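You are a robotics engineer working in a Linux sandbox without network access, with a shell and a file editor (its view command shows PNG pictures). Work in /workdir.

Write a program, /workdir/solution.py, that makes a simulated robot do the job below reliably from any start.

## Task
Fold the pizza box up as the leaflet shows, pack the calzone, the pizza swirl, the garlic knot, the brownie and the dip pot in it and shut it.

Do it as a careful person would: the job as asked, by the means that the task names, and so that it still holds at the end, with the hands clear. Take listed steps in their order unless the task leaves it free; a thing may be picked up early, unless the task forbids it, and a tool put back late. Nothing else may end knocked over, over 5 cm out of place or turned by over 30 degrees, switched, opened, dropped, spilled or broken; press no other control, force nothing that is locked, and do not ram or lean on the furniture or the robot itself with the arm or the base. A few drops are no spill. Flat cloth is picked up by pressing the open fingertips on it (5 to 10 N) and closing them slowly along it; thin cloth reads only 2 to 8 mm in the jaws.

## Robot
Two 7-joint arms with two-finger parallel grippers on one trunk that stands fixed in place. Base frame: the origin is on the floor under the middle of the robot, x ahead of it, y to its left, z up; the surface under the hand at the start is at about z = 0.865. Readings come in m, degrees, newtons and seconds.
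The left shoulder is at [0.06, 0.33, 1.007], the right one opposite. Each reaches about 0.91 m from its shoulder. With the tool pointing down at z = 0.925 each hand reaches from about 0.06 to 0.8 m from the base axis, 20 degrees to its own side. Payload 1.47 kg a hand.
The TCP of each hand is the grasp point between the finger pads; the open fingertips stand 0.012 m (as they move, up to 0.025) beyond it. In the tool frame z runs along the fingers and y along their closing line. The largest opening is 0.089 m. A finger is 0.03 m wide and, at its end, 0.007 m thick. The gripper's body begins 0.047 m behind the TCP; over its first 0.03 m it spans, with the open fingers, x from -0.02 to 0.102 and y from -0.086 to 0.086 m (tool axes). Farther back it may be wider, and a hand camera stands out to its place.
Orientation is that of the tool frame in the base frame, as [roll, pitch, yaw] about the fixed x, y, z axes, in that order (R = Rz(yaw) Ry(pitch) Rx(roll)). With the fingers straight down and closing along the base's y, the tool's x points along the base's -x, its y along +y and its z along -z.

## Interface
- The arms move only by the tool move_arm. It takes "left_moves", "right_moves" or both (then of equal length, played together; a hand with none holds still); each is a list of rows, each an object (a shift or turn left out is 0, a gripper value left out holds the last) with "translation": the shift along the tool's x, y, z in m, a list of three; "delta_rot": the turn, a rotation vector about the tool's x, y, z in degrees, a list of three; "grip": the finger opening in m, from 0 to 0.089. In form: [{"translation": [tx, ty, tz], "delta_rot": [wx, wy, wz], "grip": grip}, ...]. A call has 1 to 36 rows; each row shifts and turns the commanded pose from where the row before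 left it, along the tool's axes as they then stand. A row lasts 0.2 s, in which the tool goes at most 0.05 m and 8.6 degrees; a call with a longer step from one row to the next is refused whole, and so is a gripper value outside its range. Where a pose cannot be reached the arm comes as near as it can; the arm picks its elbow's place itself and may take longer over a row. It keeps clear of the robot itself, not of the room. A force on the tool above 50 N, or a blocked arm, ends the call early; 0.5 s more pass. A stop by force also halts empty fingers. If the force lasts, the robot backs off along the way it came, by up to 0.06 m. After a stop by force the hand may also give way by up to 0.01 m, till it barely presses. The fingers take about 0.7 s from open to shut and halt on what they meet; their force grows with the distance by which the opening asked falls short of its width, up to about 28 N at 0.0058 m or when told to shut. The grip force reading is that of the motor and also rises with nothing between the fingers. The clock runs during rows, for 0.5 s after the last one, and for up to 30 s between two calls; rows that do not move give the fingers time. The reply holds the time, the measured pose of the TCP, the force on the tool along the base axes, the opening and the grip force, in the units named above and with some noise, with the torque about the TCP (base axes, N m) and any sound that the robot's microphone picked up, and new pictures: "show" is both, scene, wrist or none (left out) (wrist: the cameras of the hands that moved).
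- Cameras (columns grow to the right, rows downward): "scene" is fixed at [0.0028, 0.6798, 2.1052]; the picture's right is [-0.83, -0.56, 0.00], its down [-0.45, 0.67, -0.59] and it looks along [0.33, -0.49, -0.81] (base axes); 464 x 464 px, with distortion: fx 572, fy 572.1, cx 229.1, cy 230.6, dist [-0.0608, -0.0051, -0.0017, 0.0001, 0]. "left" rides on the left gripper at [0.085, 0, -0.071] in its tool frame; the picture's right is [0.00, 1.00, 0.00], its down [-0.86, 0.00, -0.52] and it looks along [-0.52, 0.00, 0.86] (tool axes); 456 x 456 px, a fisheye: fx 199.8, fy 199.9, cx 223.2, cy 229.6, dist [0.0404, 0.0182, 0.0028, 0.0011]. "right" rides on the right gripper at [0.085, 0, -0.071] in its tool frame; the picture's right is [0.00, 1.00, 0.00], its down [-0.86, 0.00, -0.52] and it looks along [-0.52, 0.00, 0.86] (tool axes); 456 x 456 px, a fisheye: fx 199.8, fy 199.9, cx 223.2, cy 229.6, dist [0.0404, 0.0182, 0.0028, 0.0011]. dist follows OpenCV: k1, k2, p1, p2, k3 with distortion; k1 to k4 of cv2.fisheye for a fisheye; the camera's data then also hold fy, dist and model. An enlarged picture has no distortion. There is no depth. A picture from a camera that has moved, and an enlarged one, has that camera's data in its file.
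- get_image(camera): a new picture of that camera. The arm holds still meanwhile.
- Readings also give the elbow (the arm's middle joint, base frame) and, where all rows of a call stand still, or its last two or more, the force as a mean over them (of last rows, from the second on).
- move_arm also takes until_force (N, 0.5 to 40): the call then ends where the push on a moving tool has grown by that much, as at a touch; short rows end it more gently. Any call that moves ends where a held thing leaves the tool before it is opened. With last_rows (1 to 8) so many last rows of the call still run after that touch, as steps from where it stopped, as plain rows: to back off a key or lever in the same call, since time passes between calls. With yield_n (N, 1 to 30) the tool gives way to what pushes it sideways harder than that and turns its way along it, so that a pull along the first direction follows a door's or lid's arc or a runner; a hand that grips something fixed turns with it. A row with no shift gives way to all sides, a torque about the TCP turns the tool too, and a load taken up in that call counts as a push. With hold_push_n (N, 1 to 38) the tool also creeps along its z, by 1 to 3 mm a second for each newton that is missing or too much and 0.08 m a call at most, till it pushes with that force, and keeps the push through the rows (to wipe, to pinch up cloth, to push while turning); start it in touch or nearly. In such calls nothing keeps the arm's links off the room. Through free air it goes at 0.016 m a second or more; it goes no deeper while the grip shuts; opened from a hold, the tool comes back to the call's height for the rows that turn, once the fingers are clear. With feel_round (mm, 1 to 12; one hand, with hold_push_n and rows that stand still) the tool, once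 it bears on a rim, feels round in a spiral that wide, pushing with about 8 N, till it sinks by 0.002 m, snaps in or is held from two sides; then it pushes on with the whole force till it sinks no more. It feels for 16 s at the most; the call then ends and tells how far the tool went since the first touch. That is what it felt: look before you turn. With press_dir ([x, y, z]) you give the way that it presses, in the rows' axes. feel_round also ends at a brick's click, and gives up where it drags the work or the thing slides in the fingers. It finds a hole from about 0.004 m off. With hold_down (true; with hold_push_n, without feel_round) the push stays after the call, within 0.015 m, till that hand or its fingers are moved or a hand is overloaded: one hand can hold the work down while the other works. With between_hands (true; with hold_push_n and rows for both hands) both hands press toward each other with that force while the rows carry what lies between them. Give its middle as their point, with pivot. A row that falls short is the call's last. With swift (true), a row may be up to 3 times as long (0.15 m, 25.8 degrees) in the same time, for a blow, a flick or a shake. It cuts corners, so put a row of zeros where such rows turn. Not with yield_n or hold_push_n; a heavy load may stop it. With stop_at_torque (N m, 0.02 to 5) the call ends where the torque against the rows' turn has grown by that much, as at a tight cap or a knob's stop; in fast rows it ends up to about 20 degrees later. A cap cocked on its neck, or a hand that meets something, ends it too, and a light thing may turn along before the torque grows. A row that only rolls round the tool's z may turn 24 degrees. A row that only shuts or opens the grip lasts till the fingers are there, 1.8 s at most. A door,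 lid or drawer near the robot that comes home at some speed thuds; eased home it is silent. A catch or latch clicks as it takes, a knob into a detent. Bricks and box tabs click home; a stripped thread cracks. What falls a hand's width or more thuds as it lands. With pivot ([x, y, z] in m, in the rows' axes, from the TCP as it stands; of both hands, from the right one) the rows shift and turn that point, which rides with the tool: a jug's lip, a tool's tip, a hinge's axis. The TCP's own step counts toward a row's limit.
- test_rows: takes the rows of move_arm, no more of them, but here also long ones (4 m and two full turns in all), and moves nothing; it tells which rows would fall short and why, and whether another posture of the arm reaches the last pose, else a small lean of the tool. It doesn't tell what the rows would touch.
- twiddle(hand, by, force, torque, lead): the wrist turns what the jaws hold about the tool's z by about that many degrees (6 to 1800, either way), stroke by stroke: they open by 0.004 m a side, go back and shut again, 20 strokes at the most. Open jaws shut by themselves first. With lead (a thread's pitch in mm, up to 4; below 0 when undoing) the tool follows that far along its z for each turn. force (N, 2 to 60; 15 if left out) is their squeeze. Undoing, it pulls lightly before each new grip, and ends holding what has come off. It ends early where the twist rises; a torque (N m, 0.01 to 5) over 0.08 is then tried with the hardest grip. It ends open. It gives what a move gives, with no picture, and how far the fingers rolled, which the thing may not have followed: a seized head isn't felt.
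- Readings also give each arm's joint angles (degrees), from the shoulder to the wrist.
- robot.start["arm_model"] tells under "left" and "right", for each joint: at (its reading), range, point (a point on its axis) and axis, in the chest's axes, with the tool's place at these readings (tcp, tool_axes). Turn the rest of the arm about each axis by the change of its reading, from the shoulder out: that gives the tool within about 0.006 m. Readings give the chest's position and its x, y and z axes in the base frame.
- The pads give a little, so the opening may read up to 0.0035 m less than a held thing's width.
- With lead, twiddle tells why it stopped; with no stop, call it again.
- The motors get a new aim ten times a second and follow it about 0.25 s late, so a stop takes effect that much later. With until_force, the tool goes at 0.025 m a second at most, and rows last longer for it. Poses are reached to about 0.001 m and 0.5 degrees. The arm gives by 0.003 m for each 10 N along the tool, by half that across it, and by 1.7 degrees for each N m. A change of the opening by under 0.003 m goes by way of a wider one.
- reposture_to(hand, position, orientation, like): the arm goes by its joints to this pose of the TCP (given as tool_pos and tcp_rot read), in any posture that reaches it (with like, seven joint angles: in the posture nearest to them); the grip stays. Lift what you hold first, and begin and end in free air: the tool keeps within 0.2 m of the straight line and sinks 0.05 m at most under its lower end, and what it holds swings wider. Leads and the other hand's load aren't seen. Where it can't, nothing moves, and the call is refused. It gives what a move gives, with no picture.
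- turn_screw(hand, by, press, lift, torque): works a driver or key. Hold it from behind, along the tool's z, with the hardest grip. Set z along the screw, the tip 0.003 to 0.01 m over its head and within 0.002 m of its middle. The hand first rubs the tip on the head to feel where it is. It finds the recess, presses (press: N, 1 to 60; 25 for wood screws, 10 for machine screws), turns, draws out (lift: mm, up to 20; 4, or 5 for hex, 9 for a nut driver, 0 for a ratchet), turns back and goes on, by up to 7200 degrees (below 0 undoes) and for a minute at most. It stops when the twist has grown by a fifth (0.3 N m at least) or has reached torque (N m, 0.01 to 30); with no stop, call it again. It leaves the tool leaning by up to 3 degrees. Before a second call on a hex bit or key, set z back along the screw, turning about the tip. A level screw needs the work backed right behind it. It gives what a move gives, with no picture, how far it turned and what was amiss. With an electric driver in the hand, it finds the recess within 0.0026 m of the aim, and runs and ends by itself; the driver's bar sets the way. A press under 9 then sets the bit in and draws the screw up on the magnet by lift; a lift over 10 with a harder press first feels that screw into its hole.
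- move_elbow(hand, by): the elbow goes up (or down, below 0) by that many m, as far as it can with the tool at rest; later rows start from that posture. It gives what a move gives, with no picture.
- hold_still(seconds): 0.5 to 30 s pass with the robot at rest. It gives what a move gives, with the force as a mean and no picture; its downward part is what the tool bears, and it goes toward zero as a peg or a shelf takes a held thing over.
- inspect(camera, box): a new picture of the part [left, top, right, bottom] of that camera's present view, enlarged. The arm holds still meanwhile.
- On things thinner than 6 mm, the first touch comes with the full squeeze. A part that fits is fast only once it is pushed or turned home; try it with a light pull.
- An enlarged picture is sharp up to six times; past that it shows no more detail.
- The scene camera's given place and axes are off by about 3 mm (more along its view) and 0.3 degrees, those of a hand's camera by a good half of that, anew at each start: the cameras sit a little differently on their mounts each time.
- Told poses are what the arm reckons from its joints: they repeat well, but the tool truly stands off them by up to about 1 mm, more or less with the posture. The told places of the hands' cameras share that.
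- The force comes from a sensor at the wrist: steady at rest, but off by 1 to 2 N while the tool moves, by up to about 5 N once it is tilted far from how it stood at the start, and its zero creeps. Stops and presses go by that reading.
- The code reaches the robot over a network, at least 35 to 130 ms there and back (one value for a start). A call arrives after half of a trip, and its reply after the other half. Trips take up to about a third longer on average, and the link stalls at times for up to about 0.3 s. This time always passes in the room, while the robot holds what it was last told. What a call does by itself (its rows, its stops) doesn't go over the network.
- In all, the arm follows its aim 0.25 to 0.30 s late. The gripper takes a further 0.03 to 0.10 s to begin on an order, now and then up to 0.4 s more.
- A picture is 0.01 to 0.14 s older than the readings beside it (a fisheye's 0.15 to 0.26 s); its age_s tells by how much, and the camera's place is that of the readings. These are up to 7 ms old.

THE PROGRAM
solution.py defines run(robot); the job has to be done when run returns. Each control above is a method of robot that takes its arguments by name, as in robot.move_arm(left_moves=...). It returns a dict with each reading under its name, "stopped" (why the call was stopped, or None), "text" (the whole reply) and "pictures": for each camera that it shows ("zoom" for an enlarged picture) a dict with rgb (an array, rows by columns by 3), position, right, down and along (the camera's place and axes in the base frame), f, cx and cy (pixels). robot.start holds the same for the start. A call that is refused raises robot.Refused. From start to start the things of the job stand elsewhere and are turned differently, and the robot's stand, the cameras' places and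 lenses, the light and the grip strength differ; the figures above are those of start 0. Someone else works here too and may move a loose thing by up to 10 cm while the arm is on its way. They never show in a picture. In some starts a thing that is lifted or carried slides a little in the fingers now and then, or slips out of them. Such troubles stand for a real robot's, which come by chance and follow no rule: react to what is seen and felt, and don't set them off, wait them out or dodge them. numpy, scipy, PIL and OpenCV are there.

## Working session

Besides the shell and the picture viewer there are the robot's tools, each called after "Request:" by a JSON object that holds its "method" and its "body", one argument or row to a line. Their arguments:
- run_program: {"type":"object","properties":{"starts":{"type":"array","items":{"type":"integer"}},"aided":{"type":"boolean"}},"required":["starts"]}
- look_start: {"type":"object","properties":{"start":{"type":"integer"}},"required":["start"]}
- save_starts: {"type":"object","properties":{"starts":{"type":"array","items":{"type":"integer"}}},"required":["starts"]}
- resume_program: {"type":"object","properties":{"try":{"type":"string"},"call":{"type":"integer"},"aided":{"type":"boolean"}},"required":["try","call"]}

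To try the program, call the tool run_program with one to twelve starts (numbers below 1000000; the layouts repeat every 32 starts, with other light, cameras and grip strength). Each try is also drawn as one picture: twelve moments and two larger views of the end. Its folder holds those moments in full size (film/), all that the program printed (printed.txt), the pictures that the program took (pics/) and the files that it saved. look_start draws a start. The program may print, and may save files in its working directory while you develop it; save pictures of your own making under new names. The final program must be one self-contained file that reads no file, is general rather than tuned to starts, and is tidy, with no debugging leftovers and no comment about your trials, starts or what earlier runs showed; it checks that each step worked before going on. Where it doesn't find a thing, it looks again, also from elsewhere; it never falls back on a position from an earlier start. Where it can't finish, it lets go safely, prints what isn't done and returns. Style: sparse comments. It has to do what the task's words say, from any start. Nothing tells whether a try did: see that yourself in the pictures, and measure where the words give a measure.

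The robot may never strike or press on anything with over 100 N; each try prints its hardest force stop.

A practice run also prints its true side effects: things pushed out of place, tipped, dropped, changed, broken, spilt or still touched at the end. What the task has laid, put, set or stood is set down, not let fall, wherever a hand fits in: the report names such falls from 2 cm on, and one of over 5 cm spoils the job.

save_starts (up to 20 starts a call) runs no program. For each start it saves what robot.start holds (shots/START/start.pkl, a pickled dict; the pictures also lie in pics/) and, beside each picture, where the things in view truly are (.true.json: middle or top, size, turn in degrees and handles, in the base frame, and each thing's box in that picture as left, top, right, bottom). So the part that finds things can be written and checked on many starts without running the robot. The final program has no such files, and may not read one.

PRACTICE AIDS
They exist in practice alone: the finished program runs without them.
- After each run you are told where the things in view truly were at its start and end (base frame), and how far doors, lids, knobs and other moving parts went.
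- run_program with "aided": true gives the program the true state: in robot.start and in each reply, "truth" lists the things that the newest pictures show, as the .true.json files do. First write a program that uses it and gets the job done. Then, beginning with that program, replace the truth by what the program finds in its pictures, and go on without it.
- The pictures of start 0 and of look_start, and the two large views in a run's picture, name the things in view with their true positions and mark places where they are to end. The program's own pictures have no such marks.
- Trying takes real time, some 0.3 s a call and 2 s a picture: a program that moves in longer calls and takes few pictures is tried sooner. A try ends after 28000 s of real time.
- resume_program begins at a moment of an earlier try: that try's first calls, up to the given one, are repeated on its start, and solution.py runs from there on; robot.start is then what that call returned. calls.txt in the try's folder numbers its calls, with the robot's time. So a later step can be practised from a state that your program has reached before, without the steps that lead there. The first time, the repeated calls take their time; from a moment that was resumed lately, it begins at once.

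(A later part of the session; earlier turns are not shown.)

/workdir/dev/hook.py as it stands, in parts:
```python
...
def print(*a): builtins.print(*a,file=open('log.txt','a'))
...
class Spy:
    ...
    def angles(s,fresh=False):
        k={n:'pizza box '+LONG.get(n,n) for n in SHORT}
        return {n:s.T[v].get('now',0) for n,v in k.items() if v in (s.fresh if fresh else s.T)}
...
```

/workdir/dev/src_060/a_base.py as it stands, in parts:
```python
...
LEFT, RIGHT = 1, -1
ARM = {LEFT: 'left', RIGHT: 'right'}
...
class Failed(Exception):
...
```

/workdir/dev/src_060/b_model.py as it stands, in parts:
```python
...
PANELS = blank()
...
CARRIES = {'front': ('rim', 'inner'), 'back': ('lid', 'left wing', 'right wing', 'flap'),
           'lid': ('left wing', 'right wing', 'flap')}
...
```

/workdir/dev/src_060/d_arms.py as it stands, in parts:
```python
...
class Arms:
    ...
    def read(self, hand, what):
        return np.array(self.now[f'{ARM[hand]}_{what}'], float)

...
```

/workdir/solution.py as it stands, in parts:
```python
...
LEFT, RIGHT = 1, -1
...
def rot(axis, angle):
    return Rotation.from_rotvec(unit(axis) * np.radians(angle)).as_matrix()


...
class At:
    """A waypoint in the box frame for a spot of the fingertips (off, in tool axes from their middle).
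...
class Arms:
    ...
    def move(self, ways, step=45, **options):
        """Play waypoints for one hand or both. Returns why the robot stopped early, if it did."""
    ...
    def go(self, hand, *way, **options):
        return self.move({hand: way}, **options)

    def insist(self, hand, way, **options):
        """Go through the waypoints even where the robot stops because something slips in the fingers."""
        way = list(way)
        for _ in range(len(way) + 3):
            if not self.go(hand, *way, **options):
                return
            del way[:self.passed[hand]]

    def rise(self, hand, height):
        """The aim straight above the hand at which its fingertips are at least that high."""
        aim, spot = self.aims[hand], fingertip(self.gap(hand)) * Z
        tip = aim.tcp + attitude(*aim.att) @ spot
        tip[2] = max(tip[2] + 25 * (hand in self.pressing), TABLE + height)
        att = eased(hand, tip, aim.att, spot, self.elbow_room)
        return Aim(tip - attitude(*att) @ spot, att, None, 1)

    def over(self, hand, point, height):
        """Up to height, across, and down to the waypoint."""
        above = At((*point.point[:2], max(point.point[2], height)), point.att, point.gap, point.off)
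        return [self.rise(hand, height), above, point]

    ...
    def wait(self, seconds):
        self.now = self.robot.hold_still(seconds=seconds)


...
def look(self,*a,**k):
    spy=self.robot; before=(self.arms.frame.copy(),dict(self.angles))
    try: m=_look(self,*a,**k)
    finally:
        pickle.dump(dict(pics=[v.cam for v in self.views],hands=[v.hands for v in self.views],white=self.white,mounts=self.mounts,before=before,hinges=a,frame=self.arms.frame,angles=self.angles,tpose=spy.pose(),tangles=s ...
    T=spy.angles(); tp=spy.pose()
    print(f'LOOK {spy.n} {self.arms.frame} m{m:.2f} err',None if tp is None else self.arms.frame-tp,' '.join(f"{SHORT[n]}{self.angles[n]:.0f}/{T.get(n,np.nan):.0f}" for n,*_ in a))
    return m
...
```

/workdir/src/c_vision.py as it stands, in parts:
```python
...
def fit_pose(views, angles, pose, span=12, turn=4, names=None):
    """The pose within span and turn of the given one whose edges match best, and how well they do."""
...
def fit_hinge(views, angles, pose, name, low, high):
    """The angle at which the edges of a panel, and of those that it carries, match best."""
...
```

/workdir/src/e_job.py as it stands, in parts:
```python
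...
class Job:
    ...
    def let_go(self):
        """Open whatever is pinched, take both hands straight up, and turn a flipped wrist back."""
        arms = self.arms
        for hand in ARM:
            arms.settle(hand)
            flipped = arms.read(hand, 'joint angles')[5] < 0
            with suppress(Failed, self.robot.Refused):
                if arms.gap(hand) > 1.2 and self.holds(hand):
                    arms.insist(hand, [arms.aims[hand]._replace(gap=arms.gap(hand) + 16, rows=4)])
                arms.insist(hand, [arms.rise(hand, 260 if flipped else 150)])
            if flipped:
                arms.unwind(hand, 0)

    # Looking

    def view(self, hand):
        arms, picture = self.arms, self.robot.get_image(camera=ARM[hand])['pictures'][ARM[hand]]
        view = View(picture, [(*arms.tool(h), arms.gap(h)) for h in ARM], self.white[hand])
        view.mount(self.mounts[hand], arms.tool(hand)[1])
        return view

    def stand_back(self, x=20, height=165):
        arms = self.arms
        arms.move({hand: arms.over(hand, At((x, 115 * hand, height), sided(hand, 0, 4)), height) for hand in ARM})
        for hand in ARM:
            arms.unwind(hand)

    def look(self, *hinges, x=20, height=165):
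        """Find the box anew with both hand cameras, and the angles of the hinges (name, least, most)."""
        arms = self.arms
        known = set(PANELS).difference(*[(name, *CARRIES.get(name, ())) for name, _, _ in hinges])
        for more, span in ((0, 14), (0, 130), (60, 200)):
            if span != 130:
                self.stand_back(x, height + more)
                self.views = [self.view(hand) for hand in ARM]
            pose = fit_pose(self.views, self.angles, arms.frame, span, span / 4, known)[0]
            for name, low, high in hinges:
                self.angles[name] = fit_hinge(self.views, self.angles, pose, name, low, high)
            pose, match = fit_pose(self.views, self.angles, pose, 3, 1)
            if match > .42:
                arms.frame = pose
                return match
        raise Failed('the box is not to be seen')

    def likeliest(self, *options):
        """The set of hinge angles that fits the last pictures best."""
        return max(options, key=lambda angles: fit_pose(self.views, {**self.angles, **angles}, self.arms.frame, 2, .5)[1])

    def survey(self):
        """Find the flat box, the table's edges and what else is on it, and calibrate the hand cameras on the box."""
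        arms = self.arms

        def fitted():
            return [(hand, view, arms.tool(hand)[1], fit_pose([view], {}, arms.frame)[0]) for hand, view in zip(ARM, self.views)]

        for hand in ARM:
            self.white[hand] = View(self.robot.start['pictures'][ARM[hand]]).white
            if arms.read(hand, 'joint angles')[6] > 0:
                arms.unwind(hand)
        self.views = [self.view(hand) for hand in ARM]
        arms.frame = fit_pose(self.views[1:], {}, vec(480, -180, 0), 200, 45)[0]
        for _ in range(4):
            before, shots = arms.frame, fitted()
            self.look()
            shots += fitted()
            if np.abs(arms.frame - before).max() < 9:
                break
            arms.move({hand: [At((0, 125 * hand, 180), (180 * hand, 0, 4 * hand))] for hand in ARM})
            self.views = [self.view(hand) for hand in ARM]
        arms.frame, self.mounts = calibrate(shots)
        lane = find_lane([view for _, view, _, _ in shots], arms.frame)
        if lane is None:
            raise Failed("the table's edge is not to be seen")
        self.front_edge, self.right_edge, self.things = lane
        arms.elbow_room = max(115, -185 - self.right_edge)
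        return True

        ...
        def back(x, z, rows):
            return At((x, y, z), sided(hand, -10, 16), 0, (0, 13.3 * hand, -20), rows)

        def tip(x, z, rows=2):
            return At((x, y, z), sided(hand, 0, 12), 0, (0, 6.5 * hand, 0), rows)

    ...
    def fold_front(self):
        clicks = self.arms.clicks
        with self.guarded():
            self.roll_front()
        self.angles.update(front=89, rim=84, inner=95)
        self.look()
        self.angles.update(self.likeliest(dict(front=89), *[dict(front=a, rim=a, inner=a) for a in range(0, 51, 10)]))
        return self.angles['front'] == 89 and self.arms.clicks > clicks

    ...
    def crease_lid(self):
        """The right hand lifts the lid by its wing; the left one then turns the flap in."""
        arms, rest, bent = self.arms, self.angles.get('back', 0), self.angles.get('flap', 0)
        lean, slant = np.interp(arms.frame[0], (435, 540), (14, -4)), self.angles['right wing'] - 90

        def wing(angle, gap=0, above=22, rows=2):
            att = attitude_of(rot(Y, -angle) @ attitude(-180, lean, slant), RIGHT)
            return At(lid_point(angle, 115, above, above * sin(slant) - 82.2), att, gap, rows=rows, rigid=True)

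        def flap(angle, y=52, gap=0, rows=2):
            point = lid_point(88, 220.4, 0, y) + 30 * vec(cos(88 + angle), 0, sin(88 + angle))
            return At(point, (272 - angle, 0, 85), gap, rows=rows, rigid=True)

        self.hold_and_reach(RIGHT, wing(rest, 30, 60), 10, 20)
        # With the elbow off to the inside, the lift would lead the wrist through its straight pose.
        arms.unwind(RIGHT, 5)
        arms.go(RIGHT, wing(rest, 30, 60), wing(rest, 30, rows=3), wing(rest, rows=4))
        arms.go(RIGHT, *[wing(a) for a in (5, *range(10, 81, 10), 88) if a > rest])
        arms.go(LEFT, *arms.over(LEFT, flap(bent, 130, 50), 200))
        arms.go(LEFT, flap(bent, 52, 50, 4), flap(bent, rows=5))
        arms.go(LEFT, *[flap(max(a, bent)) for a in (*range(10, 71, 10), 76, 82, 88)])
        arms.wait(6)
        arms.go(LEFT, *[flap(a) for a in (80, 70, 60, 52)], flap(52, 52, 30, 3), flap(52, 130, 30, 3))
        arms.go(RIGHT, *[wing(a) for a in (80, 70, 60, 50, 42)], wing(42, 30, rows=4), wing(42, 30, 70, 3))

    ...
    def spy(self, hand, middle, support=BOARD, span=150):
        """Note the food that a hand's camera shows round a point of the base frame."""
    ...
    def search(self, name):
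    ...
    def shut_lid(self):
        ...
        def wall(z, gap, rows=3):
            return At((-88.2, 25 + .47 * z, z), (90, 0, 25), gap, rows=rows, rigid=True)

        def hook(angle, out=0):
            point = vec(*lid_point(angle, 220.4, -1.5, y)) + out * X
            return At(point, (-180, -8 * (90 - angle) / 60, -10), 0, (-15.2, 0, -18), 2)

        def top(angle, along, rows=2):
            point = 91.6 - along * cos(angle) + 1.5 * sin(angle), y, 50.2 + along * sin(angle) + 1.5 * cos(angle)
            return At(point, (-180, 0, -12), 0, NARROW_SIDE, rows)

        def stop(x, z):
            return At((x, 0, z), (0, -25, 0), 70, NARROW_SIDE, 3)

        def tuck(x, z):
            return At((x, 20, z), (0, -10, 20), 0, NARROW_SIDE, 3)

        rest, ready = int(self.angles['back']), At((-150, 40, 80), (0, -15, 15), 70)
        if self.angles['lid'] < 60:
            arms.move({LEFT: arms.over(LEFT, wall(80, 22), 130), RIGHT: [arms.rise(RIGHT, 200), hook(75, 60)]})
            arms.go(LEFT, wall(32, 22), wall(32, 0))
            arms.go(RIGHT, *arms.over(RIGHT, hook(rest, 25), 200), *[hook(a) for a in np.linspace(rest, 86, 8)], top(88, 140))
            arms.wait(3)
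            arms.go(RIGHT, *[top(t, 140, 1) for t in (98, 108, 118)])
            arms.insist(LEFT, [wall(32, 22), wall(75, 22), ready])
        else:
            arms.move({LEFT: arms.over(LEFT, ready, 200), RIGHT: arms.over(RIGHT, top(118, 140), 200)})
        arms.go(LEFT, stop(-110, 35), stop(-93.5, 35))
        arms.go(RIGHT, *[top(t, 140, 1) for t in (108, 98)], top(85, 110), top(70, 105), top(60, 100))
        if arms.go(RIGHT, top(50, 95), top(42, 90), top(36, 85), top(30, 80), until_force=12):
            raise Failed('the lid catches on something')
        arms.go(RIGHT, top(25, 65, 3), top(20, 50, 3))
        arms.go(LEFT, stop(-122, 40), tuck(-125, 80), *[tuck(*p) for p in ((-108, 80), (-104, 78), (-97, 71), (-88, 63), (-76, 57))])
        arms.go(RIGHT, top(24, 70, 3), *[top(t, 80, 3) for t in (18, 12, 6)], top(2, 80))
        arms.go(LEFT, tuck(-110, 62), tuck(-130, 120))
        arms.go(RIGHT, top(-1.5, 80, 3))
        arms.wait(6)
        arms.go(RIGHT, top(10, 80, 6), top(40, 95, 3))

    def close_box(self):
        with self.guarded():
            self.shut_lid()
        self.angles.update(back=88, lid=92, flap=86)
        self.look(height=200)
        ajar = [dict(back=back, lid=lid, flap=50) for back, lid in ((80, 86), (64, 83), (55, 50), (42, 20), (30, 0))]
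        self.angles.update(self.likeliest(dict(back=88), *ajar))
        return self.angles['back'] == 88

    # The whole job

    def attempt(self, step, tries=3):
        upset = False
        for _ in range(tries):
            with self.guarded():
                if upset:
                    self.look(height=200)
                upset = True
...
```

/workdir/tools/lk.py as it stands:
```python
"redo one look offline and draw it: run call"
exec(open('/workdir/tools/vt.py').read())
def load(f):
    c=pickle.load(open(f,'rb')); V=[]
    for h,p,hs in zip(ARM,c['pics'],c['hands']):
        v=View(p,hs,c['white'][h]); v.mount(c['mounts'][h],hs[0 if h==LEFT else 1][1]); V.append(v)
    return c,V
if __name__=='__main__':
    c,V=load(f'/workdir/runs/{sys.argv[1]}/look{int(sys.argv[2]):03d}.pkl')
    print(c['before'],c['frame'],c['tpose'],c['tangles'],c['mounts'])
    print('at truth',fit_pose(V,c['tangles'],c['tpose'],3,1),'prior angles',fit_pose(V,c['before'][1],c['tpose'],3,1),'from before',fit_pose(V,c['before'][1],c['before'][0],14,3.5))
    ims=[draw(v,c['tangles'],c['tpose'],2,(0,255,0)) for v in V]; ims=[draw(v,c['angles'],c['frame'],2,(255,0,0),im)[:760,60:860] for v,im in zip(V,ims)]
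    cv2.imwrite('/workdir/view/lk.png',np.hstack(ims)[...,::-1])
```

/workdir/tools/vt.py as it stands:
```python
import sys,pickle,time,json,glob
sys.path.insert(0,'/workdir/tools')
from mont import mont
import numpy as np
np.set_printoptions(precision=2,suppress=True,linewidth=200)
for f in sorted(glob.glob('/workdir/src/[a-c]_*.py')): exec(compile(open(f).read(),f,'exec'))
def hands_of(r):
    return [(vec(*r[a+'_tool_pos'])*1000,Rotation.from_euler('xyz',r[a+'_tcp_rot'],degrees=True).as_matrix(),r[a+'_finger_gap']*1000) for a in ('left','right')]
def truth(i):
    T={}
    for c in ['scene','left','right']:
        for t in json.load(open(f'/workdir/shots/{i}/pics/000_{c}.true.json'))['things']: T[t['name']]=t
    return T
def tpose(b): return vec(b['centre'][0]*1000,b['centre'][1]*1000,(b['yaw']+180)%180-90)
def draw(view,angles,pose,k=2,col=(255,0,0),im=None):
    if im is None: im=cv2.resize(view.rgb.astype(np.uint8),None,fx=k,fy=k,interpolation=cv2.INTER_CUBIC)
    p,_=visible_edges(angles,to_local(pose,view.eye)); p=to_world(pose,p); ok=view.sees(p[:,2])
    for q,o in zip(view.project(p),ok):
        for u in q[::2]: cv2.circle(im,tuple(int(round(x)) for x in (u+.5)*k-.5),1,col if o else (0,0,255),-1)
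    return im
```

```bash
cd /workdir && python3 - <<'P'
import re,glob,numpy as np
n=0
for f in sorted(glob.glob('runs/0[456]*/log.txt')):
    if int(f[5:8]) not in (42,45,49,55,60,62): continue
    n+=1; cur=-1; last=None; lf={}; ev=[]
    for l in open(f):
        if l.startswith('== '): cur=int(l.split()[1]); last=None
        if l.startswith('LOOK'): last=None
        m=re.search(r'box\((-?\d+),(-?\d+),(-?\d+)\)',l)
        if m and l[0]=='#':
            v=np.array(m.groups(),float)
            if last is not None and cur not in (-1,1,5,10) and np.abs(v-last)[:2].max()>12: ev.append(f'box step{cur} {l.split()[0]} {v-last}')
            last=v
        m=re.search(r' (cal|piz|gar|bro|dip)\((-?\d+),(-?\d+),(-?\d+)\)',l)
        if m and l[0]=='#':
            v=np.array(m.groups()[1:],float); k=m[1]
            if k in lf and lf[k][2]<25 and v[2]<25 and np.abs(v-lf[k])[:2].max()>12: ev.append(f'{k} moved {l.split()[0]} {v-lf[k]} z{v[2]}')
            if k in lf and lf[k][2]>28 and v[2]<26 and v[1]>60: ev.append(f'{k} DROP {l.split()[0]}')
            lf[k]=v
    if ev: print(f[5:-8],ev)
print(n)
P
```

```text
045_start20 ['piz DROP #173', 'gar DROP #224', 'bro DROP #268']
045_start23 ['box step7 #97 [101.  68.  -2.]', 'box step7 #118 [123.  75.   0.]']
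045_start28 ['bro moved #208 [-11. -64.   0.] z22.0']
049_start34 ['cal moved #143 [-31.  -1.   0.] z23.0', 'cal DROP #150']
055_start42 ['cal moved #142 [31.  4.  0.] z23.0']
055_start45 ['bro DROP #207']
055_start49 ['cal moved #141 [ 22. -21.   0.] z23.0']
060_start46 ['cal moved #136 [-30.  -2.   0.] z23.0']
060_start53 ['piz moved #164 [-25.  17.   0.] z21.0']
060_start62 ['cal DROP #151']
060_start76 ['box step3 #45 [ 20. -10.  -6.]', 'piz DROP #186']
062_start66 ['piz moved #165 [-28.  12.   0.] z21.0']
062_start71 ['box step17 #266 [ -5. -34.  45.]', 'box step17 #283 [ 3. 13.  1.]']
062_start73 ['box step3 #44 [ 18. -10.  -5.]']
062_start80 ['piz moved #166 [-23.  30.   0.] z21.0']
64
```

```bash
cd /workdir && ./st 062_start73 3 13 190; ./st 060_start76 3 13 190;  ./st 062_start74 3 13 190
```

```text
== 3 turn the left ears in
#38 t111 L(137,151,15)a(270,-6,20)F(0,0,0)g0 R(0,-36,12)a(-271,0,-22)F(1,-1,-1)g0 RF-38 LB-38 RB-39 box(-1,1,0)
#39 t112 R(-1,-37,8)a(-270,-1,-22)F(0,1,15)g0 RF-38 LB-38 RB-39 box(-1,1,0)
#40 t117 L(62,56,12)a(270,-6,5)F(1,0,0)g0 Ls84 RF-38 LB142 RB-39 fw1 box(-8,-1,3) d143(55)
#41 t122 L(62,56,12)a(270,-6,5)F(1,0,0)g0 R(-2,-39,8)a(-271,-1,-22)F(-3,-3,17)g0 Ls84 RF-38 LB142 RB-39 fw1 box(-8,-1,4) d143(55)
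#42 t124 L(113,42,71)a(270,-6,5)F(0,0,0)g0 Ls84 RF-38 LB82 RB-39 fw1 box(-8,-1,4)
#43 t126 L(-136,151,16)a(270,6,20)F(0,0,0)g0 Ls84 LF-38 RF-38 LB82 RB-39 fw1 box(-8,-1,4)
#44 t130 L(-60,55,12)a(270,6,5)F(0,-1,-1)g0 Ls82 LF164 RF-38 RB-38 box(10,-11,-1) d143(55)
#45 t132 L(-60,56,12)a(270,6,5)F(0,-1,0)g0 R(2,-41,8)a(-271,-1,-22)F(4,-4,14)g0 Ls82 LF164 RF-38 RB-38 box(10,-11,-1) d143(55)
#46 t134 L(-112,42,71)a(270,6,5)F(0,0,0)g0 Ls82 RF-38 RB-38 box(10,-10,-1)
#47 t136 R(7,-34,27)a(-271,0,-22)F(1,-1,0)g0 Ls82 RF-38 RB-38 box(9,-10,-1)
#48 t138 L(21,115,166)a(270,0,4)F(0,0,0)g0 R(20,-115,165)a(-270,0,-4)F(0,0,0)g0 Ls82 RF-38 LB82 RB-38 box(9,-10,-1)
LOOK 50 [ 496.4 -107.6   -1. ] m0.67 err [ 1.4  0.4 -0. ] Ls82/82 LB82/82 LF90/91
== 3 turn the left ears in
#39 t116 L(137,150,15)a(269,-5,20)F(0,0,0)g0 R(0,-35,13)a(-271,-1,-22)F(0,0,0)g0 RF-20 LB-33 RB-20 box(1,1,1)
#40 t117 R(-1,-35,7)a(-271,-2,-22)F(1,2,16)g0 RF-20 LB-33 RB-20 box(1,1,1)
#41 t122 L(63,55,14)a(268,-12,13)F(2,1,3)g0 RF-20 LB165 RB-20 box(-9,-5,5) d149(55)
#42 t126 L(63,55,14)a(268,-12,13)F(2,1,3)g0 R(-3,-38,7)a(-271,-1,-21)F(-4,-2,18)g0 RF-20 LB165 RB-20 box(-9,-5,5) d147(55)
#43 t128 L(114,41,70)a(268,-21,21)F(-1,1,-1)g0 RF-20 RB-20 box(-9,-5,5)
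#44 t131 L(-136,150,15)a(269,7,20)F(0,0,0)g0 LF-33 RF-20 RB-20 box(-9,-5,5)
#45 t135 L(-60,54,11)a(269,6,6)F(0,-2,0)g0 Ls81 LF172 RF-20 box(11,-15,-1) d141(55)
#46 t138 L(-60,54,11)a(269,6,6)F(0,-1,0)g0 R(0,-38,7)a(-271,-2,-21)F(2,-2,15)g0 Ls81 LF172 RF-20 box(11,-15,-1) d141(55)
#47 t140 L(-113,41,70)a(269,6,5)F(0,0,0)g0 Ls81 RF-20 box(11,-15,-1)
#48 t141 R(7,-36,27)a(-272,-1,-22)F(0,0,0)g0 Ls81 RF-20 box(11,-15,-1)
#49 t143 L(21,114,164)a(268,-6,12)F(0,1,0)g0 R(19,-115,165)a(-271,0,-4)F(0,0,0)g0 Ls81 RF-20 RB-20 box(11,-15,-1)
LOOK 51 [ 498.6 -332.6   -2.7] m0.70 err [-0.4 -0.6  0.3] Ls80/81 LB89/88 LF96/96
== 3 turn the left ears in
#39 t114 L(138,151,15)a(269,-5,20)F(-1,0,0)g0 R(0,-36,12)a(-271,0,-22)F(0,0,0)g0 RF-39 LB-36 RB-39 box(1,-1,0)
#40 t116 R(-2,-36,8)a(-271,-1,-22)F(-2,1,17)g0 RF-39 LB-36 RB-39 box(1,-1,0)
#41 t120 L(62,55,12)a(269,-6,5)F(0,-1,0)g0 Ls82 RF-39 LB154 RB-39 box(-1,-2,0) d140(55)
#42 t125 L(62,55,12)a(269,-6,5)F(0,0,0)g0 R(-2,-37,8)a(-271,-1,-22)F(-3,0,18)g0 Ls82 RF-39 LB154 RB-39 box(-1,-2,0) d140(55)
#43 t127 L(115,41,69)a(269,-6,5)F(0,0,-1)g0 Ls82 RF-39 RB-39 box(-1,-2,0)
#44 t129 L(-135,150,16)a(269,7,20)F(-1,0,0)g0 Ls82 LF-36 RF-39 RB-39 box(-1,-2,0)
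#45 t134 L(-59,55,12)a(269,6,5)F(0,-1,0)g0 Ls83 LF159 RF-39 RB-39 box(0,-2,0) d138(55)
#46 t136 L(-60,54,12)a(269,6,5)F(0,-1,0)g0 R(-2,-37,8)a(-271,-1,-22)F(-2,0,18)g0 Ls83 LF158 RF-39 RB-39 box(0,-2,0) d137(55)
#47 t138 L(-112,40,71)a(269,6,5)F(0,0,0)g0 Ls83 RF-39 RB-39 box(0,-2,0)
#48 t139 R(6,-34,29)a(-271,-1,-22)F(0,0,0)g0 Ls83 RB-39 box(0,-2,0)
#49 t142 L(21,114,165)a(269,0,4)F(0,0,0)g0 R(21,-115,165)a(-271,0,-4)F(0,0,0)g0 Ls83 RF-39 RB-39 box(0,-2,0)
LOOK 51 [ 468.8 -177.2   -0.7] m0.61 err [-1.2  0.8  0.3] Ls82/83 LB88/89 LF87/88
```

```bash
cd /workdir && python3 - <<'P'
import re,glob,numpy as np
for step,S in ((3,'L'),(4,'R')):
  print('step',step)
  for f in sorted(glob.glob('runs/0[456]*/log.txt')):
    if int(f[5:8]) not in (45,49,55,60,62): continue
    L=open(f).read()
    if f'== {step} ' not in L: continue
    pre=L.split(f'== {step} ')[0]; seg=L.split(f'== {step} ')[1].split('\n==')[0]
    side=re.findall(S+r's(\d+)/(\d+)',pre)[-1]
    B=np.array(re.findall(r'box\((-?\d+),(-?\d+),(-?\d+)\)',seg),float)
    ears=[max([int(x) for x in re.findall(S+e+r'(\d+)',seg)]) for e in 'BF']
    end=re.findall(r'LOOK.*\] (.*)',seg)[-1]; fr=re.findall(r"'frame': (\[.*?\])",pre)[-1]
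    if np.abs(B-B[0]).max()>3.5: print(f[5:-8],side,B[0],B[3]-B[0],B[-1]-B[3],ears,end,fr)
P
```

```text
step 3
060_start76 ('92', '92') [1. 1. 1.] [-10.  -6.   4.] [ 20. -10.  -6.] [165, 172] Ls80/81 LB89/88 LF96/96 [488.06, -316.88, -1.58]
062_start73 ('93', '93') [-1.  1.  0.] [-7. -2.  4.] [17. -9. -5.] [142, 164] Ls82/82 LB82/82 LF90/91 [485.94, -97.99, -0.29]
step 4
045_start5 ('92', '94') [1. 0. 0.] [ 0.  0. -1.] [4. 2. 2.] [155, 154] Rs84/84 RB89/90 RF86/85 [466.08, -103.25, -0.29]
055_start48 ('96', '94') [-1.  0.  0.] [-5.  1. -2.] [11.  3.  4.] [148, 158] Rs84/85 RB84/85 RF88/87 [485.88, -245.33, -0.6]
```

```bash
cd /workdir && python3 - <<'P'
p='src/e_job.py'; s=open(p).read()
old=s[s.index("    def look(self"):s.index("    def survey(")]
new='''    def look(self, *hinges, options=({},), x=20, height=165):
        """Find the box anew with both hand cameras.

        The angles of the hinges (name, least, most) are measured, and the likeliest of the sets of angles in options is taken.
        """
        arms = self.arms
        unsure = [name for name, _, _ in hinges] + list(options[0])
        known = set(PANELS).difference(unsure, *[CARRIES.get(name, ()) for name in unsure])
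        self.angles.update(options[0])
        for more, span in ((0, 14), (0, 130), (60, 200)):
            if span != 130:
                self.stand_back(x, height + more)
                self.views = [self.view(hand) for hand in ARM]
            pose = fit_pose(self.views, self.angles, arms.frame, span, span / 4, known)[0]
            for name, low, high in hinges:
                self.angles[name] = fit_hinge(self.views, self.angles, pose, name, low, high)
            fits = [fit_pose(self.views, {**self.angles, **option}, pose, 3, 1) for option in options]
            best = np.argmax([match for _, match in fits])
            if fits[best][1] > .42:
                arms.frame = fits[best][0]
                self.angles.update(options[best])
                return fits[best][1]
        raise Failed('the box is not to be seen')

'''
s=s.replace(old,new)
s=s.replace('''        self.angles.update(front=89, rim=84, inner=95)
        self.look()
        self.angles.update(self.likeliest(dict(front=89), *[dict(front=a, rim=a, inner=a) for a in range(0, 51, 10)]))
''','''        self.look(options=[dict(front=89, rim=84, inner=95), *[dict(front=a, rim=a, inner=a) for a in range(0, 51, 10)]])
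''')
old=s[s.index("        self.angles.update(back=88, lid=92, flap=86)"):s.index("        return self.angles['back'] == 88")]
new='''        ajar = [dict(back=back, lid=lid, flap=50) for back, lid in ((80, 86), (64, 83), (55, 50), (42, 20), (30, 0))]
        self.look(options=[dict(back=88, lid=92, flap=86), *ajar], height=200)
'''
s=s.replace(old,new)
open(p,'w').write(s)
P
cat > tools/lk3.py <<'P'
"replay saved looks of given steps through the present Job.look"
exec(open('/workdir/tools/lk.py').read().split("if __name__")[0])
for f in ('d_arms','e_job'): exec(open(f'/workdir/src/{f}.py').read())
import multiprocessing as mp,re,types
cv2.setNumThreads(1)
def one(a):
    f,step=a; c,V=load(f)
    if c['tpose'] is None: return None
    j=Job.__new__(Job); j.arms=types.SimpleNamespace(frame=c['before'][0]); j.angles=dict(c['before'][1]); j.stand_back=lambda *a:None; j.view=lambda h:V[h==RIGHT]
    j.roll_front=j.shut_lid=lambda:None; j.arms.clicks=0; j.robot=types.SimpleNamespace(Refused=KeyError)
    ms=[]; old=j.look; j.look=lambda *a,**k: ms.append(old(*a,**k))
    try:
        if step==7: j.fold_front()
        elif step==18: j.close_box()
        else: j.look(*c['hinges'])
    except Failed: ms.append(0)
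    names={7:['front','rim','inner'],18:['back','lid','flap']}.get(step,[h[0] for h in c['hinges']])
    return f[14:],step,ms[0],np.abs(j.arms.frame-c['tpose']),np.abs(c['frame']-c['tpose']),[(n,j.angles[n],c['tangles'].get(n,np.nan)) for n in names]
if __name__=='__main__':
    F=[]
    for d in sorted(glob.glob(f'/workdir/runs/{sys.argv[1]}*/log.txt')):
        cur=-1
        for l in open(d):
            if l.startswith('== '): cur=int(l.split()[1])
            if l.startswith('LOOK') and cur in eval(sys.argv[2]): F.append((d[:-7]+f'look{int(l.split()[1]):03d}.pkl',cur))
    with mp.Pool(2) as p: R=[r for r in p.map(one,F) if r]
    for s in eval(sys.argv[2]):
        Q=[r for r in R if r[1]==s]; print(s,len(Q),'m',min(r[2] for r in Q),'err',np.max([r[3] for r in Q],0),'was',np.max([r[4] for r in Q],0))
        for r in Q:
            if r[3].max()>3.2 or any(abs(a-b)>12 for _,a,b in r[5]): print('  ',*r)
P
time python3 tools/lk3.py '0[46][0-8]' '[7,18]' 2>&1 | cut -c1-230
```

```text
7 55 m 0.5418557412759706 err [2.5  2.52 0.83] was [2.81 2.4  0.85]
   043_start12/look086.pkl 7 0.591501215452789 [1.   0.08 0.56] [1.   0.08 0.56] [('front', 50, 55.6), ('rim', 50, 56.1), ('inner', 50, 33.1)]
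   043_start12/look099.pkl 7 0.5866277199091874 [0.81 0.35 0.27] [1.19 0.35 0.27] [('front', 0, 33.0), ('rim', 0, 44.2), ('inner', 0, 27.0)]
   043_start12/look112.pkl 7 0.558345494307871 [0.12 1.35 0.13] [0.5  1.35 0.13] [('front', 0, 31.0), ('rim', 0, 45.7), ('inner', 0, 28.1)]
   045_start23/look088.pkl 7 0.645121457283957 [0.94 0.8  0.17] [0.94 0.49 0.27] [('front', 89, 89.7), ('rim', 84, 69.8), ('inner', 95, 108.0)]
   045_start23/look109.pkl 7 0.643263229215988 [0.44 0.49 0.27] [0.69 0.74 0.27] [('front', 89, 41.4), ('rim', 84, 28.3), ('inner', 95, 66.7)]
   046_start12/look023.pkl 7 0.5418557412759706 [0.5  1.41 0.02] [0.69 1.41 0.02] [('front', 89, 52.0), ('rim', 84, 41.9), ('inner', 95, 70.4)]
18 29 m 0.5487730759840745 err [8.62 1.52 0.94] was [1.81 1.46 1.  ]
   045_start12/look276.pkl 18 0.5487730759840745 [6.86 0.93 0.1 ] [0.58 0.99 0.12] [('back', 88, 87.5), ('lid', 92, 93.6), ('flap', 86, 86.1)]
   045_start5/look271.pkl 18 0.5905469360351563 [7.14 0.56 0.15] [0.14 0.5  0.17] [('back', 88, 87.5), ('lid', 92, 93.8), ('flap', 86, 85.9)]
   045_start7/look273.pkl 18 0.724310302734375 [0.75 0.4  0.37] [0.88 0.46 0.42] [('back', 88, 87.5), ('lid', 92, 94.0), ('flap', 86, 49.4)]
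   060_start46/look267.pkl 18 0.5761097938783707 [6.62 0.5  0.13] [0.5  0.56 0.25] [('back', 88, 87.4), ('lid', 92, 93.5), ('flap', 86, 86.2)]
   060_start53/look277.pkl 18 0.5949446057516431 [8.44 0.94 0.27] [1.   0.56 0.02] [('back', 88, 87.5), ('lid', 92, 94.1), ('flap', 86, 85.6)]
   060_start57/look265.pkl 18 0.6155268782276219 [6.5  0.57 0.17] [0.94 0.57 0.17] [('back', 88, 87.5), ('lid', 92, 94.3), ('flap', 86, 85.4)]
   060_start58/look276.pkl 18 0.6142315986828927 [8.56 1.25 0.12] [1.5  1.25 0.  ] [('back', 88, 87.5), ('lid', 92, 93.8), ('flap', 86, 85.9)]
   060_start64/look257.pkl 18 0.5880917526605561 [8.62 1.52 0.02] [1.62 1.46 0.08] [('back', 88, 87.4), ('lid', 92, 93.4), ('flap', 86, 86.3)]
   060_start67/look258.pkl 18 0.6093043952152647 [8.06 0.44 0.44] [1.06 0.44 0.44] [('back', 88, 87.5), ('lid', 92, 94.0), ('flap', 86, 85.7)]
   062_start70/look262.pkl 18 0.6145963370800018 [7.88 0.62 0.33] [0.88 0.62 0.44] [('back', 88, 87.5), ('lid', 92, 94.3), ('flap', 86, 85.4)]
real	1m22.540s
user	2m30.525s
sys	0m7.340s
```

```bash
cd /workdir && python3 - <<'P'
p='src/e_job.py'; s=open(p).read()
old=s[s.index("    def look(self"):s.index("    def survey(")]
new='''    def look(self, *hinges, options=({},), x=20, height=165):
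        """Find the box anew with both hand cameras.

        It measures the hinges (name, least, most), and takes the likeliest of the sets of angles in options.
        """
        known = set(PANELS).difference(*[(name, *CARRIES.get(name, ())) for name, _, _ in hinges])

        def fit(option, span):
            angles = {**self.angles, **option}
            pose = fit_pose(self.views, angles, self.arms.frame, span, span / 4, known)[0]
            for name, low, high in hinges:
                angles[name] = fit_hinge(self.views, angles, pose, name, low, high)
            return (*fit_pose(self.views, angles, pose, 3, 1), angles)

        for more, span in ((0, 14), (0, 130), (60, 200)):
            if span != 130:
                self.stand_back(x, height + more)
                self.views = [self.view(hand) for hand in ARM]
            pose, match, angles = max((fit(option, span) for option in options), key=lambda found: found[1])
            if match > .42:
                self.arms.frame, self.angles = pose, angles
                return match
        raise Failed('the box is not to be seen')

'''
s=s.replace(old,new)
s=s.replace('''        self.look(options=[dict(front=89, rim=84, inner=95), *[dict(front=a, rim=a, inner=a) for a in range(0, 51, 10)]])
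''','''        stages = (89, 84, 95), (89, 70, 108), (53, 42, 70), (53, 53, 35), (42, 30, 66), (32, 42, 28), (20, 20, 20), (10, 10, 10), (0, 0, 0)
        self.look(options=[dict(zip(('front', 'rim', 'inner'), stage)) for stage in stages])
''')
open(p,'w').write(s)
P
time python3 tools/lk3.py '0[46][0-8]' '[7,18]' 2>&1 | cut -c1-230; grep -h -B1 -A3 "CHECK FAILED" runs/046_start12/log.txt runs/047_start12/log.txt | cut -c1-150 | head -20
```

```text
7 55 m 0.5950443650957798 err [2.44 2.4  0.85] was [2.81 2.4  0.85]
   046_start12/look012.pkl 7 0.6144435059131504 [0.44 0.21 0.42] [0.44 0.21 0.42] [('front', 89, 52.0), ('rim', 70, 38.0), ('inner', 108, 57.8)]
18 29 m 0.6867982759250431 err [1.81 1.46 1.  ] was [1.81 1.46 1.  ]
   045_start7/look273.pkl 18 0.7231586303710937 [0.88 0.46 0.42] [0.88 0.46 0.42] [('back', 88, 87.5), ('lid', 92, 94.0), ('flap', 86, 49.4)]
LOOK 12 [ 434.6 -250.2    0.4] m0.61 err [-0.4 -0.2  0.4] 
   CHECK FAILED
== 7 roll the front wall over
#13 t269 L(-119,16,87)a(271,-36,10)F(0,0,0)g85 R(61,-36,12)a(-270,0,-22)F(-2,1,0)g0 fw52 wt38 iw58 box(0,0,0)
#14 t271 R(59,-37,8)a(-269,-1,-22)F(-1,3,21)g0 fw52 wt38 iw58 box(0,0,0)
--
LOOK 23 [ 433.7 -247.6   -0. ] m0.54 err [ 0.7  1.4 -0. ] 
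   CHECK FAILED
real	5m31.377s
user	8m47.802s
sys	0m8.500s
```

```bash
cd /workdir && python3 - <<'P'
p='src/e_job.py'; s=open(p).read()
s=s.replace("(89, 84, 95), (89, 70, 108), ","(89, 84, 95), ")
open(p,'w').write(s)
P
./rs2 "060_start76|173|505|18|18|{}" && python3 - <<'P'
s=open('/workdir/solution.py').read()
s=s.replace("            arms.go(RIGHT, *[top(t, 140, 1) for t in (98, 108, 118)])\n","            arms.go(RIGHT, *[top(t, 140, 1) for t in (98, 108, 118)])\n            FAULT(1)\n")
s=s.replace("        arms.go(RIGHT, top(25, 65, 3), top(20, 50, 3))\n","        arms.go(RIGHT, top(25, 65, 3), top(20, 50, 3))\n        FAULT(2)\n")
s=s.replace("    print(f'LOOK {spy.n}","    print('ANG',[(n,self.angles.get(n),T.get(n)) for n in ('back','lid','flap')])\n    print(f'LOOK {spy.n}")
s+='''
DONE=set()
def FAULT(k):
    if k not in DONE: DONE.add(k); raise Failed('injected %d'%k)
'''
open('/workdir/solution.py','w').write(s)
P
python3 -m py_compile solution.py; grep -c FAULT solution.py
```

```text
3
```

Request:
{"method": "resume_program", "body": {
  "try": "060_start76",
  "call": 193,
  "aided": true
}}

```text
start 76: the program ran to its end; ended at 536 s after 12 calls; force stops 0; side effects: pizza lid is still touched; picture: runs/063_start76/film.png
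truly, at the start (base frame, m): pizza box middle [0.551, -0.32, 0.866], turned -75.0 degrees; calzone middle [0.5, 0.07, 0.888], turned 19.0 degrees; pizza box inside top [0.552, -0.32, 0.868], turned -75.0 degrees; pizza swirl middle [0.58, -0.068, 0.886], turned -71.0 degrees; garlic knot middle [0.501, -0.088, 0.888], turned -71.0 degrees; brownie middle [0.48, -0.012, 0.887], turned -71.0 degrees; dip pot middle [0.56, 0.009, 0.888], turned -71.0 degrees; pizza box left front ear middle [0.409, -0.243, 0.866], turned to -0.0 degrees (shut 90.0, open 0.0); serving board middle [0.519, -0.002, 0.871], turned -75.0 degrees; pizza box inner wall middle [0.386, -0.363, 0.866], turned to -0.0 degrees (shut 90.0, open 0.0); pizza box wall top middle [0.412, -0.356, 0.866], turned to -0.0 degrees (shut 90.0, open 0.0); pizza box front wall middle [0.439, -0.349, 0.866], turned to -0.0 degrees (shut 90.0, open 0.0); pizza box left side middle [0.523, -0.213, 0.866], turned to 0.0 degrees (shut 90.0, open 0.0); pizza box right front ear middle [0.465, -0.457, 0.866], turned to -0.0 degrees (shut 90.0, open 0.0)
truly, at the end (base frame, m): pizza box middle [0.38, -0.226, 0.865], turned -120.0 degrees; calzone middle [0.383, -0.226, 0.878], turned -119.0 degrees; pizza box inside top [0.381, -0.227, 0.867], turned -120.0 degrees; pizza swirl middle [0.587, -0.132, 0.874], turned 95.0 degrees; garlic knot middle [0.501, -0.088, 0.888], turned -71.0 degrees; brownie middle [0.48, -0.012, 0.887], turned -71.0 degrees; dip pot middle [0.56, 0.009, 0.888], turned -71.0 degrees; pizza box lid flap middle [0.514, -0.318, 1.097], turned to 49.6 degrees (shut 90.0, open 0.0); pizza box lid middle [0.498, -0.303, 1.0], turned to 3.0 degrees (shut 90.0, open 0.0); pizza box right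 lid wing middle [0.444, -0.365, 1.004], turned to 94.7 degrees (shut 90.0, open 0.0); pizza box left lid wing middle [0.524, -0.226, 1.014], turned to 93.9 degrees (shut 90.0, open 0.0); pizza box left back ear middle [0.483, -0.22, 0.901], turned to 89.4 degrees (shut 90.0, open 0.0); pizza box back wall middle [0.467, -0.278, 0.897], turned to 60.6 degrees (shut 90.0, open 0.0); pizza box left side middle [0.42, -0.152, 0.894], turned to 91.4 degrees (shut 90.0, open 0.0); pizza box right back ear middle [0.424, -0.322, 0.895], turned to 88.8 degrees (shut 90.0, open 0.0); serving board middle [0.519, -0.002, 0.871], turned -75.0 degrees
truly, parts that move: pizza box left front ear turns from 90 (shut) to 0 (open) degrees: -0 at the start, -0 to -0 on the way, -0 at the end; pizza box inner wall turns from 90 (shut) to 0 (open) degrees: -0 at the start, -0 to 99.1 on the way, 97.8 at the end; pizza box wall top turns from 90 (shut) to 0 (open) degrees: -0 at the start, -0 to 81.4 on the way, 81.3 at the end; pizza box front wall turns from 90 (shut) to 0 (open) degrees: -0 at the start, -0 to 89.7 on the way, 89.5 at the end; pizza box left side turns from 90 (shut) to 0 (open) degrees: 0 at the start, 0 to 91.4 on the way, 91.4 at the end; pizza box right front ear turns from 90 (shut) to 0 (open) degrees: -0 at the start, -0 to -0 on the way, -0 at the end; pizza box right side turns from 90 (shut) to 0 (open) degrees: 89.7 at the start, 89.7 to 89.7 on the way, 89.7 at the end; pizza box left back ear turns from 90 (shut) to 0 (open) degrees: 89.3 at the start, 89.3 to 89.4 on the way, 89.4 at the end
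```

```bash
cd /workdir && grep -v "^STATE" runs/063_start76/log.txt | cut -c1-260
```

```text
== 18 shut the lid
#1 t510 L(-88,61,80)a(89,0,25)F(0,0,0)g22 R(228,-27,200)a(-181,-10,-11)F(0,-1,0)g0 wt81 iw98 fl50 box(0,-1,0)
#2 t512 L(-89,39,33)a(89,0,25)F(0,0,1)g10 wt81 iw99 fl50 box(0,-1,0)
#3 t519 R(103,-30,191)a(-181,0,-12)F(1,0,0)g0 wt81 iw99 lid8 fl50 box(-1,-1,0)
#4 t522 L(-89,39,32)a(89,0,25)F(-1,1,1)g10 R(103,-30,191)a(-181,0,-12)F(0,0,0)g0 wt81 iw99 lid8 fl50 box(0,-1,0)
#5 t524 R(173,-30,174)a(-181,0,-12)F(0,0,0)g0 wt81 iw99 lid5 fl50 box(0,-1,0)
injected 1
#6 t525 L(-89,39,32)a(89,0,25)F(-1,0,0)g26 wt81 iw98 lid4 fl50 box(-1,-1,0)
#7 t527 L(-89,39,149)a(89,0,25)F(-1,0,0)g26 wt81 iw98 bw69 lid4 fl50 box(-2,-1,0)
#8 t528 R(174,-30,174)a(-181,0,-12)F(0,0,0)g0 wt81 iw98 bw69 lid4 fl50 box(-2,-1,0)
#9 t534 L(21,115,200)a(269,-4,7)F(0,0,0)g0 R(20,-115,200)a(-271,0,-4)F(0,-1,1)g0 bw61 lid3 fl50 box(-119,22,-29)t6
#10 t535 L(20,114,200)a(269,-4,7)F(0,0,0)g0 R(20,-115,200)a(-271,0,-4)F(0,-1,0)g0 bw61 lid3 fl50 box(-119,23,-29)t7 REPOSTURE (44,34,0,52,0,87,133)(44,34,0,52,3,86,133)
ANG [('back', 88, 60.6), ('lid', 92, 3.0), ('flap', 86, 49.6)]
LOOK 12 [ 377.5 -229.4  -32.3] m0.45 err [-2.5 -3.4 -2.3] 
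END {'calzone': ('(3,1,13)', 7), 'pizza swirl': ('(132,185,9)', 180), 'garlic knot': ('(36,180,23)', 0), 'brownie': ('(-20,235,22)', 0), 'dip pot': ('(38,294,23)', 0)} {'Ls': 91, 'Rs': 90, 'LB': 89, 'RB': 89, 'fw': 90, 'wt': 81, 'iw': 98, 'bw': 61, 'lid': 3, '
```

```bash
cd /workdir && python3 - <<'P'
p='src/e_job.py'; s=open(p).read()
s=s.replace('"""Open whatever is pinched, take both hands straight up, and turn a flipped wrist back."""','"""Open whatever is pinched, take both hands up and away from the lid, and turn a flipped wrist back."""')
s=s.replace('''                arms.insist(hand, [arms.rise(hand, 260 if flipped else 150)])
''','''                arms.insist(hand, [arms.rise(hand, 260 if flipped else 150)])
                (x, y, _), aim = arms.tip(hand), arms.aims[hand]
                if x > 40 and abs(y) < 150:
                    arms.insist(hand, [aim._replace(tcp=aim.tcp + rot(Z, arms.frame[2]) @ Y * (170 * hand - y))])
''')
s=s.replace('''        if self.angles['lid'] < 60:
            arms.move({LEFT: arms.over(LEFT, wall(80, 22), 130), RIGHT: [arms.rise(RIGHT, 200), hook(75, 60)]})
''','''        if rest + self.angles['lid'] < 125:
            behind = [At((x, -170, 200), (-180, 0, -10)) for x in (20, 290)] if rest > 35 else [hook(75, 60)]
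            rest = min(rest, 35)
            arms.move({LEFT: arms.over(LEFT, wall(80, 22), 130), RIGHT: [arms.rise(RIGHT, 200), *behind]})
''')
old=s[s.index("        ajar = [dict(back=back"):s.index("    # The whole job")]
new='''        with suppress(Failed):
            if self.look(options=[dict(back=88, lid=92, flap=flap) for flap in (86, 60)], height=200) > .6:
                return self.angles['flap'] == 86
        self.look(('lid', -10, 100), options=[dict(back=back, flap=50) for back in range(30, 91, 10)], height=200)
        return False

'''
s=s.replace(old,new)
open(p,'w').write(s)
P
cat > dev/fault.py <<'P'
import sys
s=open('/workdir/solution.py').read()
s=s.replace("            arms.go(RIGHT, *[top(t, 140, 1) for t in (98, 108, 118)])\n","            arms.go(RIGHT, *[top(t, 140, 1) for t in (98, 108, 118)])\n            FAULT(1)\n")
s=s.replace("        arms.go(RIGHT, top(25, 65, 3), top(20, 50, 3))\n","        arms.go(RIGHT, top(25, 65, 3), top(20, 50, 3))\n        FAULT(2)\n")
s=s.replace("        arms.wait(6)\n        arms.go(LEFT, *[flap(a) for a in (80","        FAULT(3)\n        arms.wait(6)\n        arms.go(LEFT, *[flap(a) for a in (80")
s=s.replace("    print(f'LOOK {spy.n}","    print('ANG',[(n,self.angles.get(n),T.get(n)) for n in ('back','lid','flap')])\n    print(f'LOOK {spy.n}")
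s+='''
TODO=%s
def FAULT(k):
    if k in TODO: TODO.remove(k); raise Failed('injected %%d'%%k)
'''%sys.argv[1]
open('/workdir/solution.py','w').write(s)
P
./rs2 "060_start76|173|505|18|18|{}" && python3 dev/fault.py '[1,2]' && python3 -m py_compile solution.py; grep -c FAULT solution.py
```

```text
4
```

Request:
{"method": "resume_program", "body": {
  "try": "060_start76",
  "call": 193,
  "aided": true
}}

```text
start 76: the program ran to its end; ended at 680 s after 61 calls; force stops 0; side effects: none; picture: runs/064_start76/film.png
truly, at the start (base frame, m): pizza box middle [0.551, -0.32, 0.866], turned -75.0 degrees; calzone middle [0.5, 0.07, 0.888], turned 19.0 degrees; pizza box inside top [0.552, -0.32, 0.868], turned -75.0 degrees; pizza swirl middle [0.58, -0.068, 0.886], turned -71.0 degrees; garlic knot middle [0.501, -0.088, 0.888], turned -71.0 degrees; brownie middle [0.48, -0.012, 0.887], turned -71.0 degrees; dip pot middle [0.56, 0.009, 0.888], turned -71.0 degrees; pizza box left front ear middle [0.409, -0.243, 0.866], turned to -0.0 degrees (shut 90.0, open 0.0); serving board middle [0.519, -0.002, 0.871], turned -75.0 degrees; pizza box inner wall middle [0.386, -0.363, 0.866], turned to -0.0 degrees (shut 90.0, open 0.0); pizza box wall top middle [0.412, -0.356, 0.866], turned to -0.0 degrees (shut 90.0, open 0.0); pizza box front wall middle [0.439, -0.349, 0.866], turned to -0.0 degrees (shut 90.0, open 0.0); pizza box left side middle [0.523, -0.213, 0.866], turned to 0.0 degrees (shut 90.0, open 0.0); pizza box right front ear middle [0.465, -0.457, 0.866], turned to -0.0 degrees (shut 90.0, open 0.0)
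truly, at the end (base frame, m): pizza box middle [0.472, -0.264, 0.866], turned -108.0 degrees; calzone middle [0.477, -0.262, 0.879], turned -108.0 degrees; pizza box inside top [0.474, -0.264, 0.868], turned -108.0 degrees; pizza swirl middle [0.587, -0.132, 0.874], turned 95.0 degrees; garlic knot middle [0.501, -0.088, 0.888], turned -71.0 degrees; brownie middle [0.48, -0.012, 0.887], turned -71.0 degrees; dip pot middle [0.56, 0.009, 0.888], turned -71.0 degrees; pizza box right lid wing middle [0.519, -0.364, 0.985], turned to 94.5 degrees (shut 90.0, open 0.0); pizza box lid flap middle [0.533, -0.284, 1.089], turned to -4.4 degrees (shut 90.0, open 0.0); pizza box left lid wing middle [0.57, -0.211, 0.985], turned to 93.7 degrees (shut 90.0, open 0.0); pizza box lid middle [0.562, -0.293, 0.987], turned to 55.0 degrees (shut 90.0, open 0.0); pizza box left side middle [0.499, -0.182, 0.891], turned to 91.3 degrees (shut 90.0, open 0.0); pizza box right side middle [0.445, -0.346, 0.891], turned to 89.6 degrees (shut 90.0, open 0.0); pizza box right back ear middle [0.538, -0.348, 0.891], turned to 88.3 degrees (shut 90.0, open 0.0); pizza box left back ear middle [0.574, -0.235, 0.89], turned to 90.4 degrees (shut 90.0, open 0.0); pizza box wall top middle [0.388, -0.236, 0.915], turned to 82.2 degrees (shut 90.0, open 0.0)
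truly, parts that move: pizza box left front ear turns from 90 (shut) to 0 (open) degrees: -0 at the start, -0 to -0 on the way, -0 at the end; pizza box inner wall turns from 90 (shut) to 0 (open) degrees: -0 at the start, -0 to 98.9 on the way, 96.9 at the end; pizza box wall top turns from 90 (shut) to 0 (open) degrees: -0 at the start, -0 to 82.2 on the way, 82.2 at the end; pizza box front wall turns from 90 (shut) to 0 (open) degrees: -0 at the start, -0 to 89.7 on the way, 89.5 at the end; pizza box left side turns from 90 (shut) to 0 (open) degrees: 0 at the start, 0 to 91.4 on the way, 91.3 at the end; pizza box right front ear turns from 90 (shut) to 0 (open) degrees: -0 at the start, -0 to -0 on the way, -0 at the end; pizza box right side turns from 90 (shut) to 0 (open) degrees: 89.7 at the start, 89.6 to 89.7 on the way, 89.6 at the end; pizza box left back ear turns from 90 (shut) to 0 (open) degrees: 89.3 at the start, 89.3 to 90.4 on the way, 90.4 at the end
```

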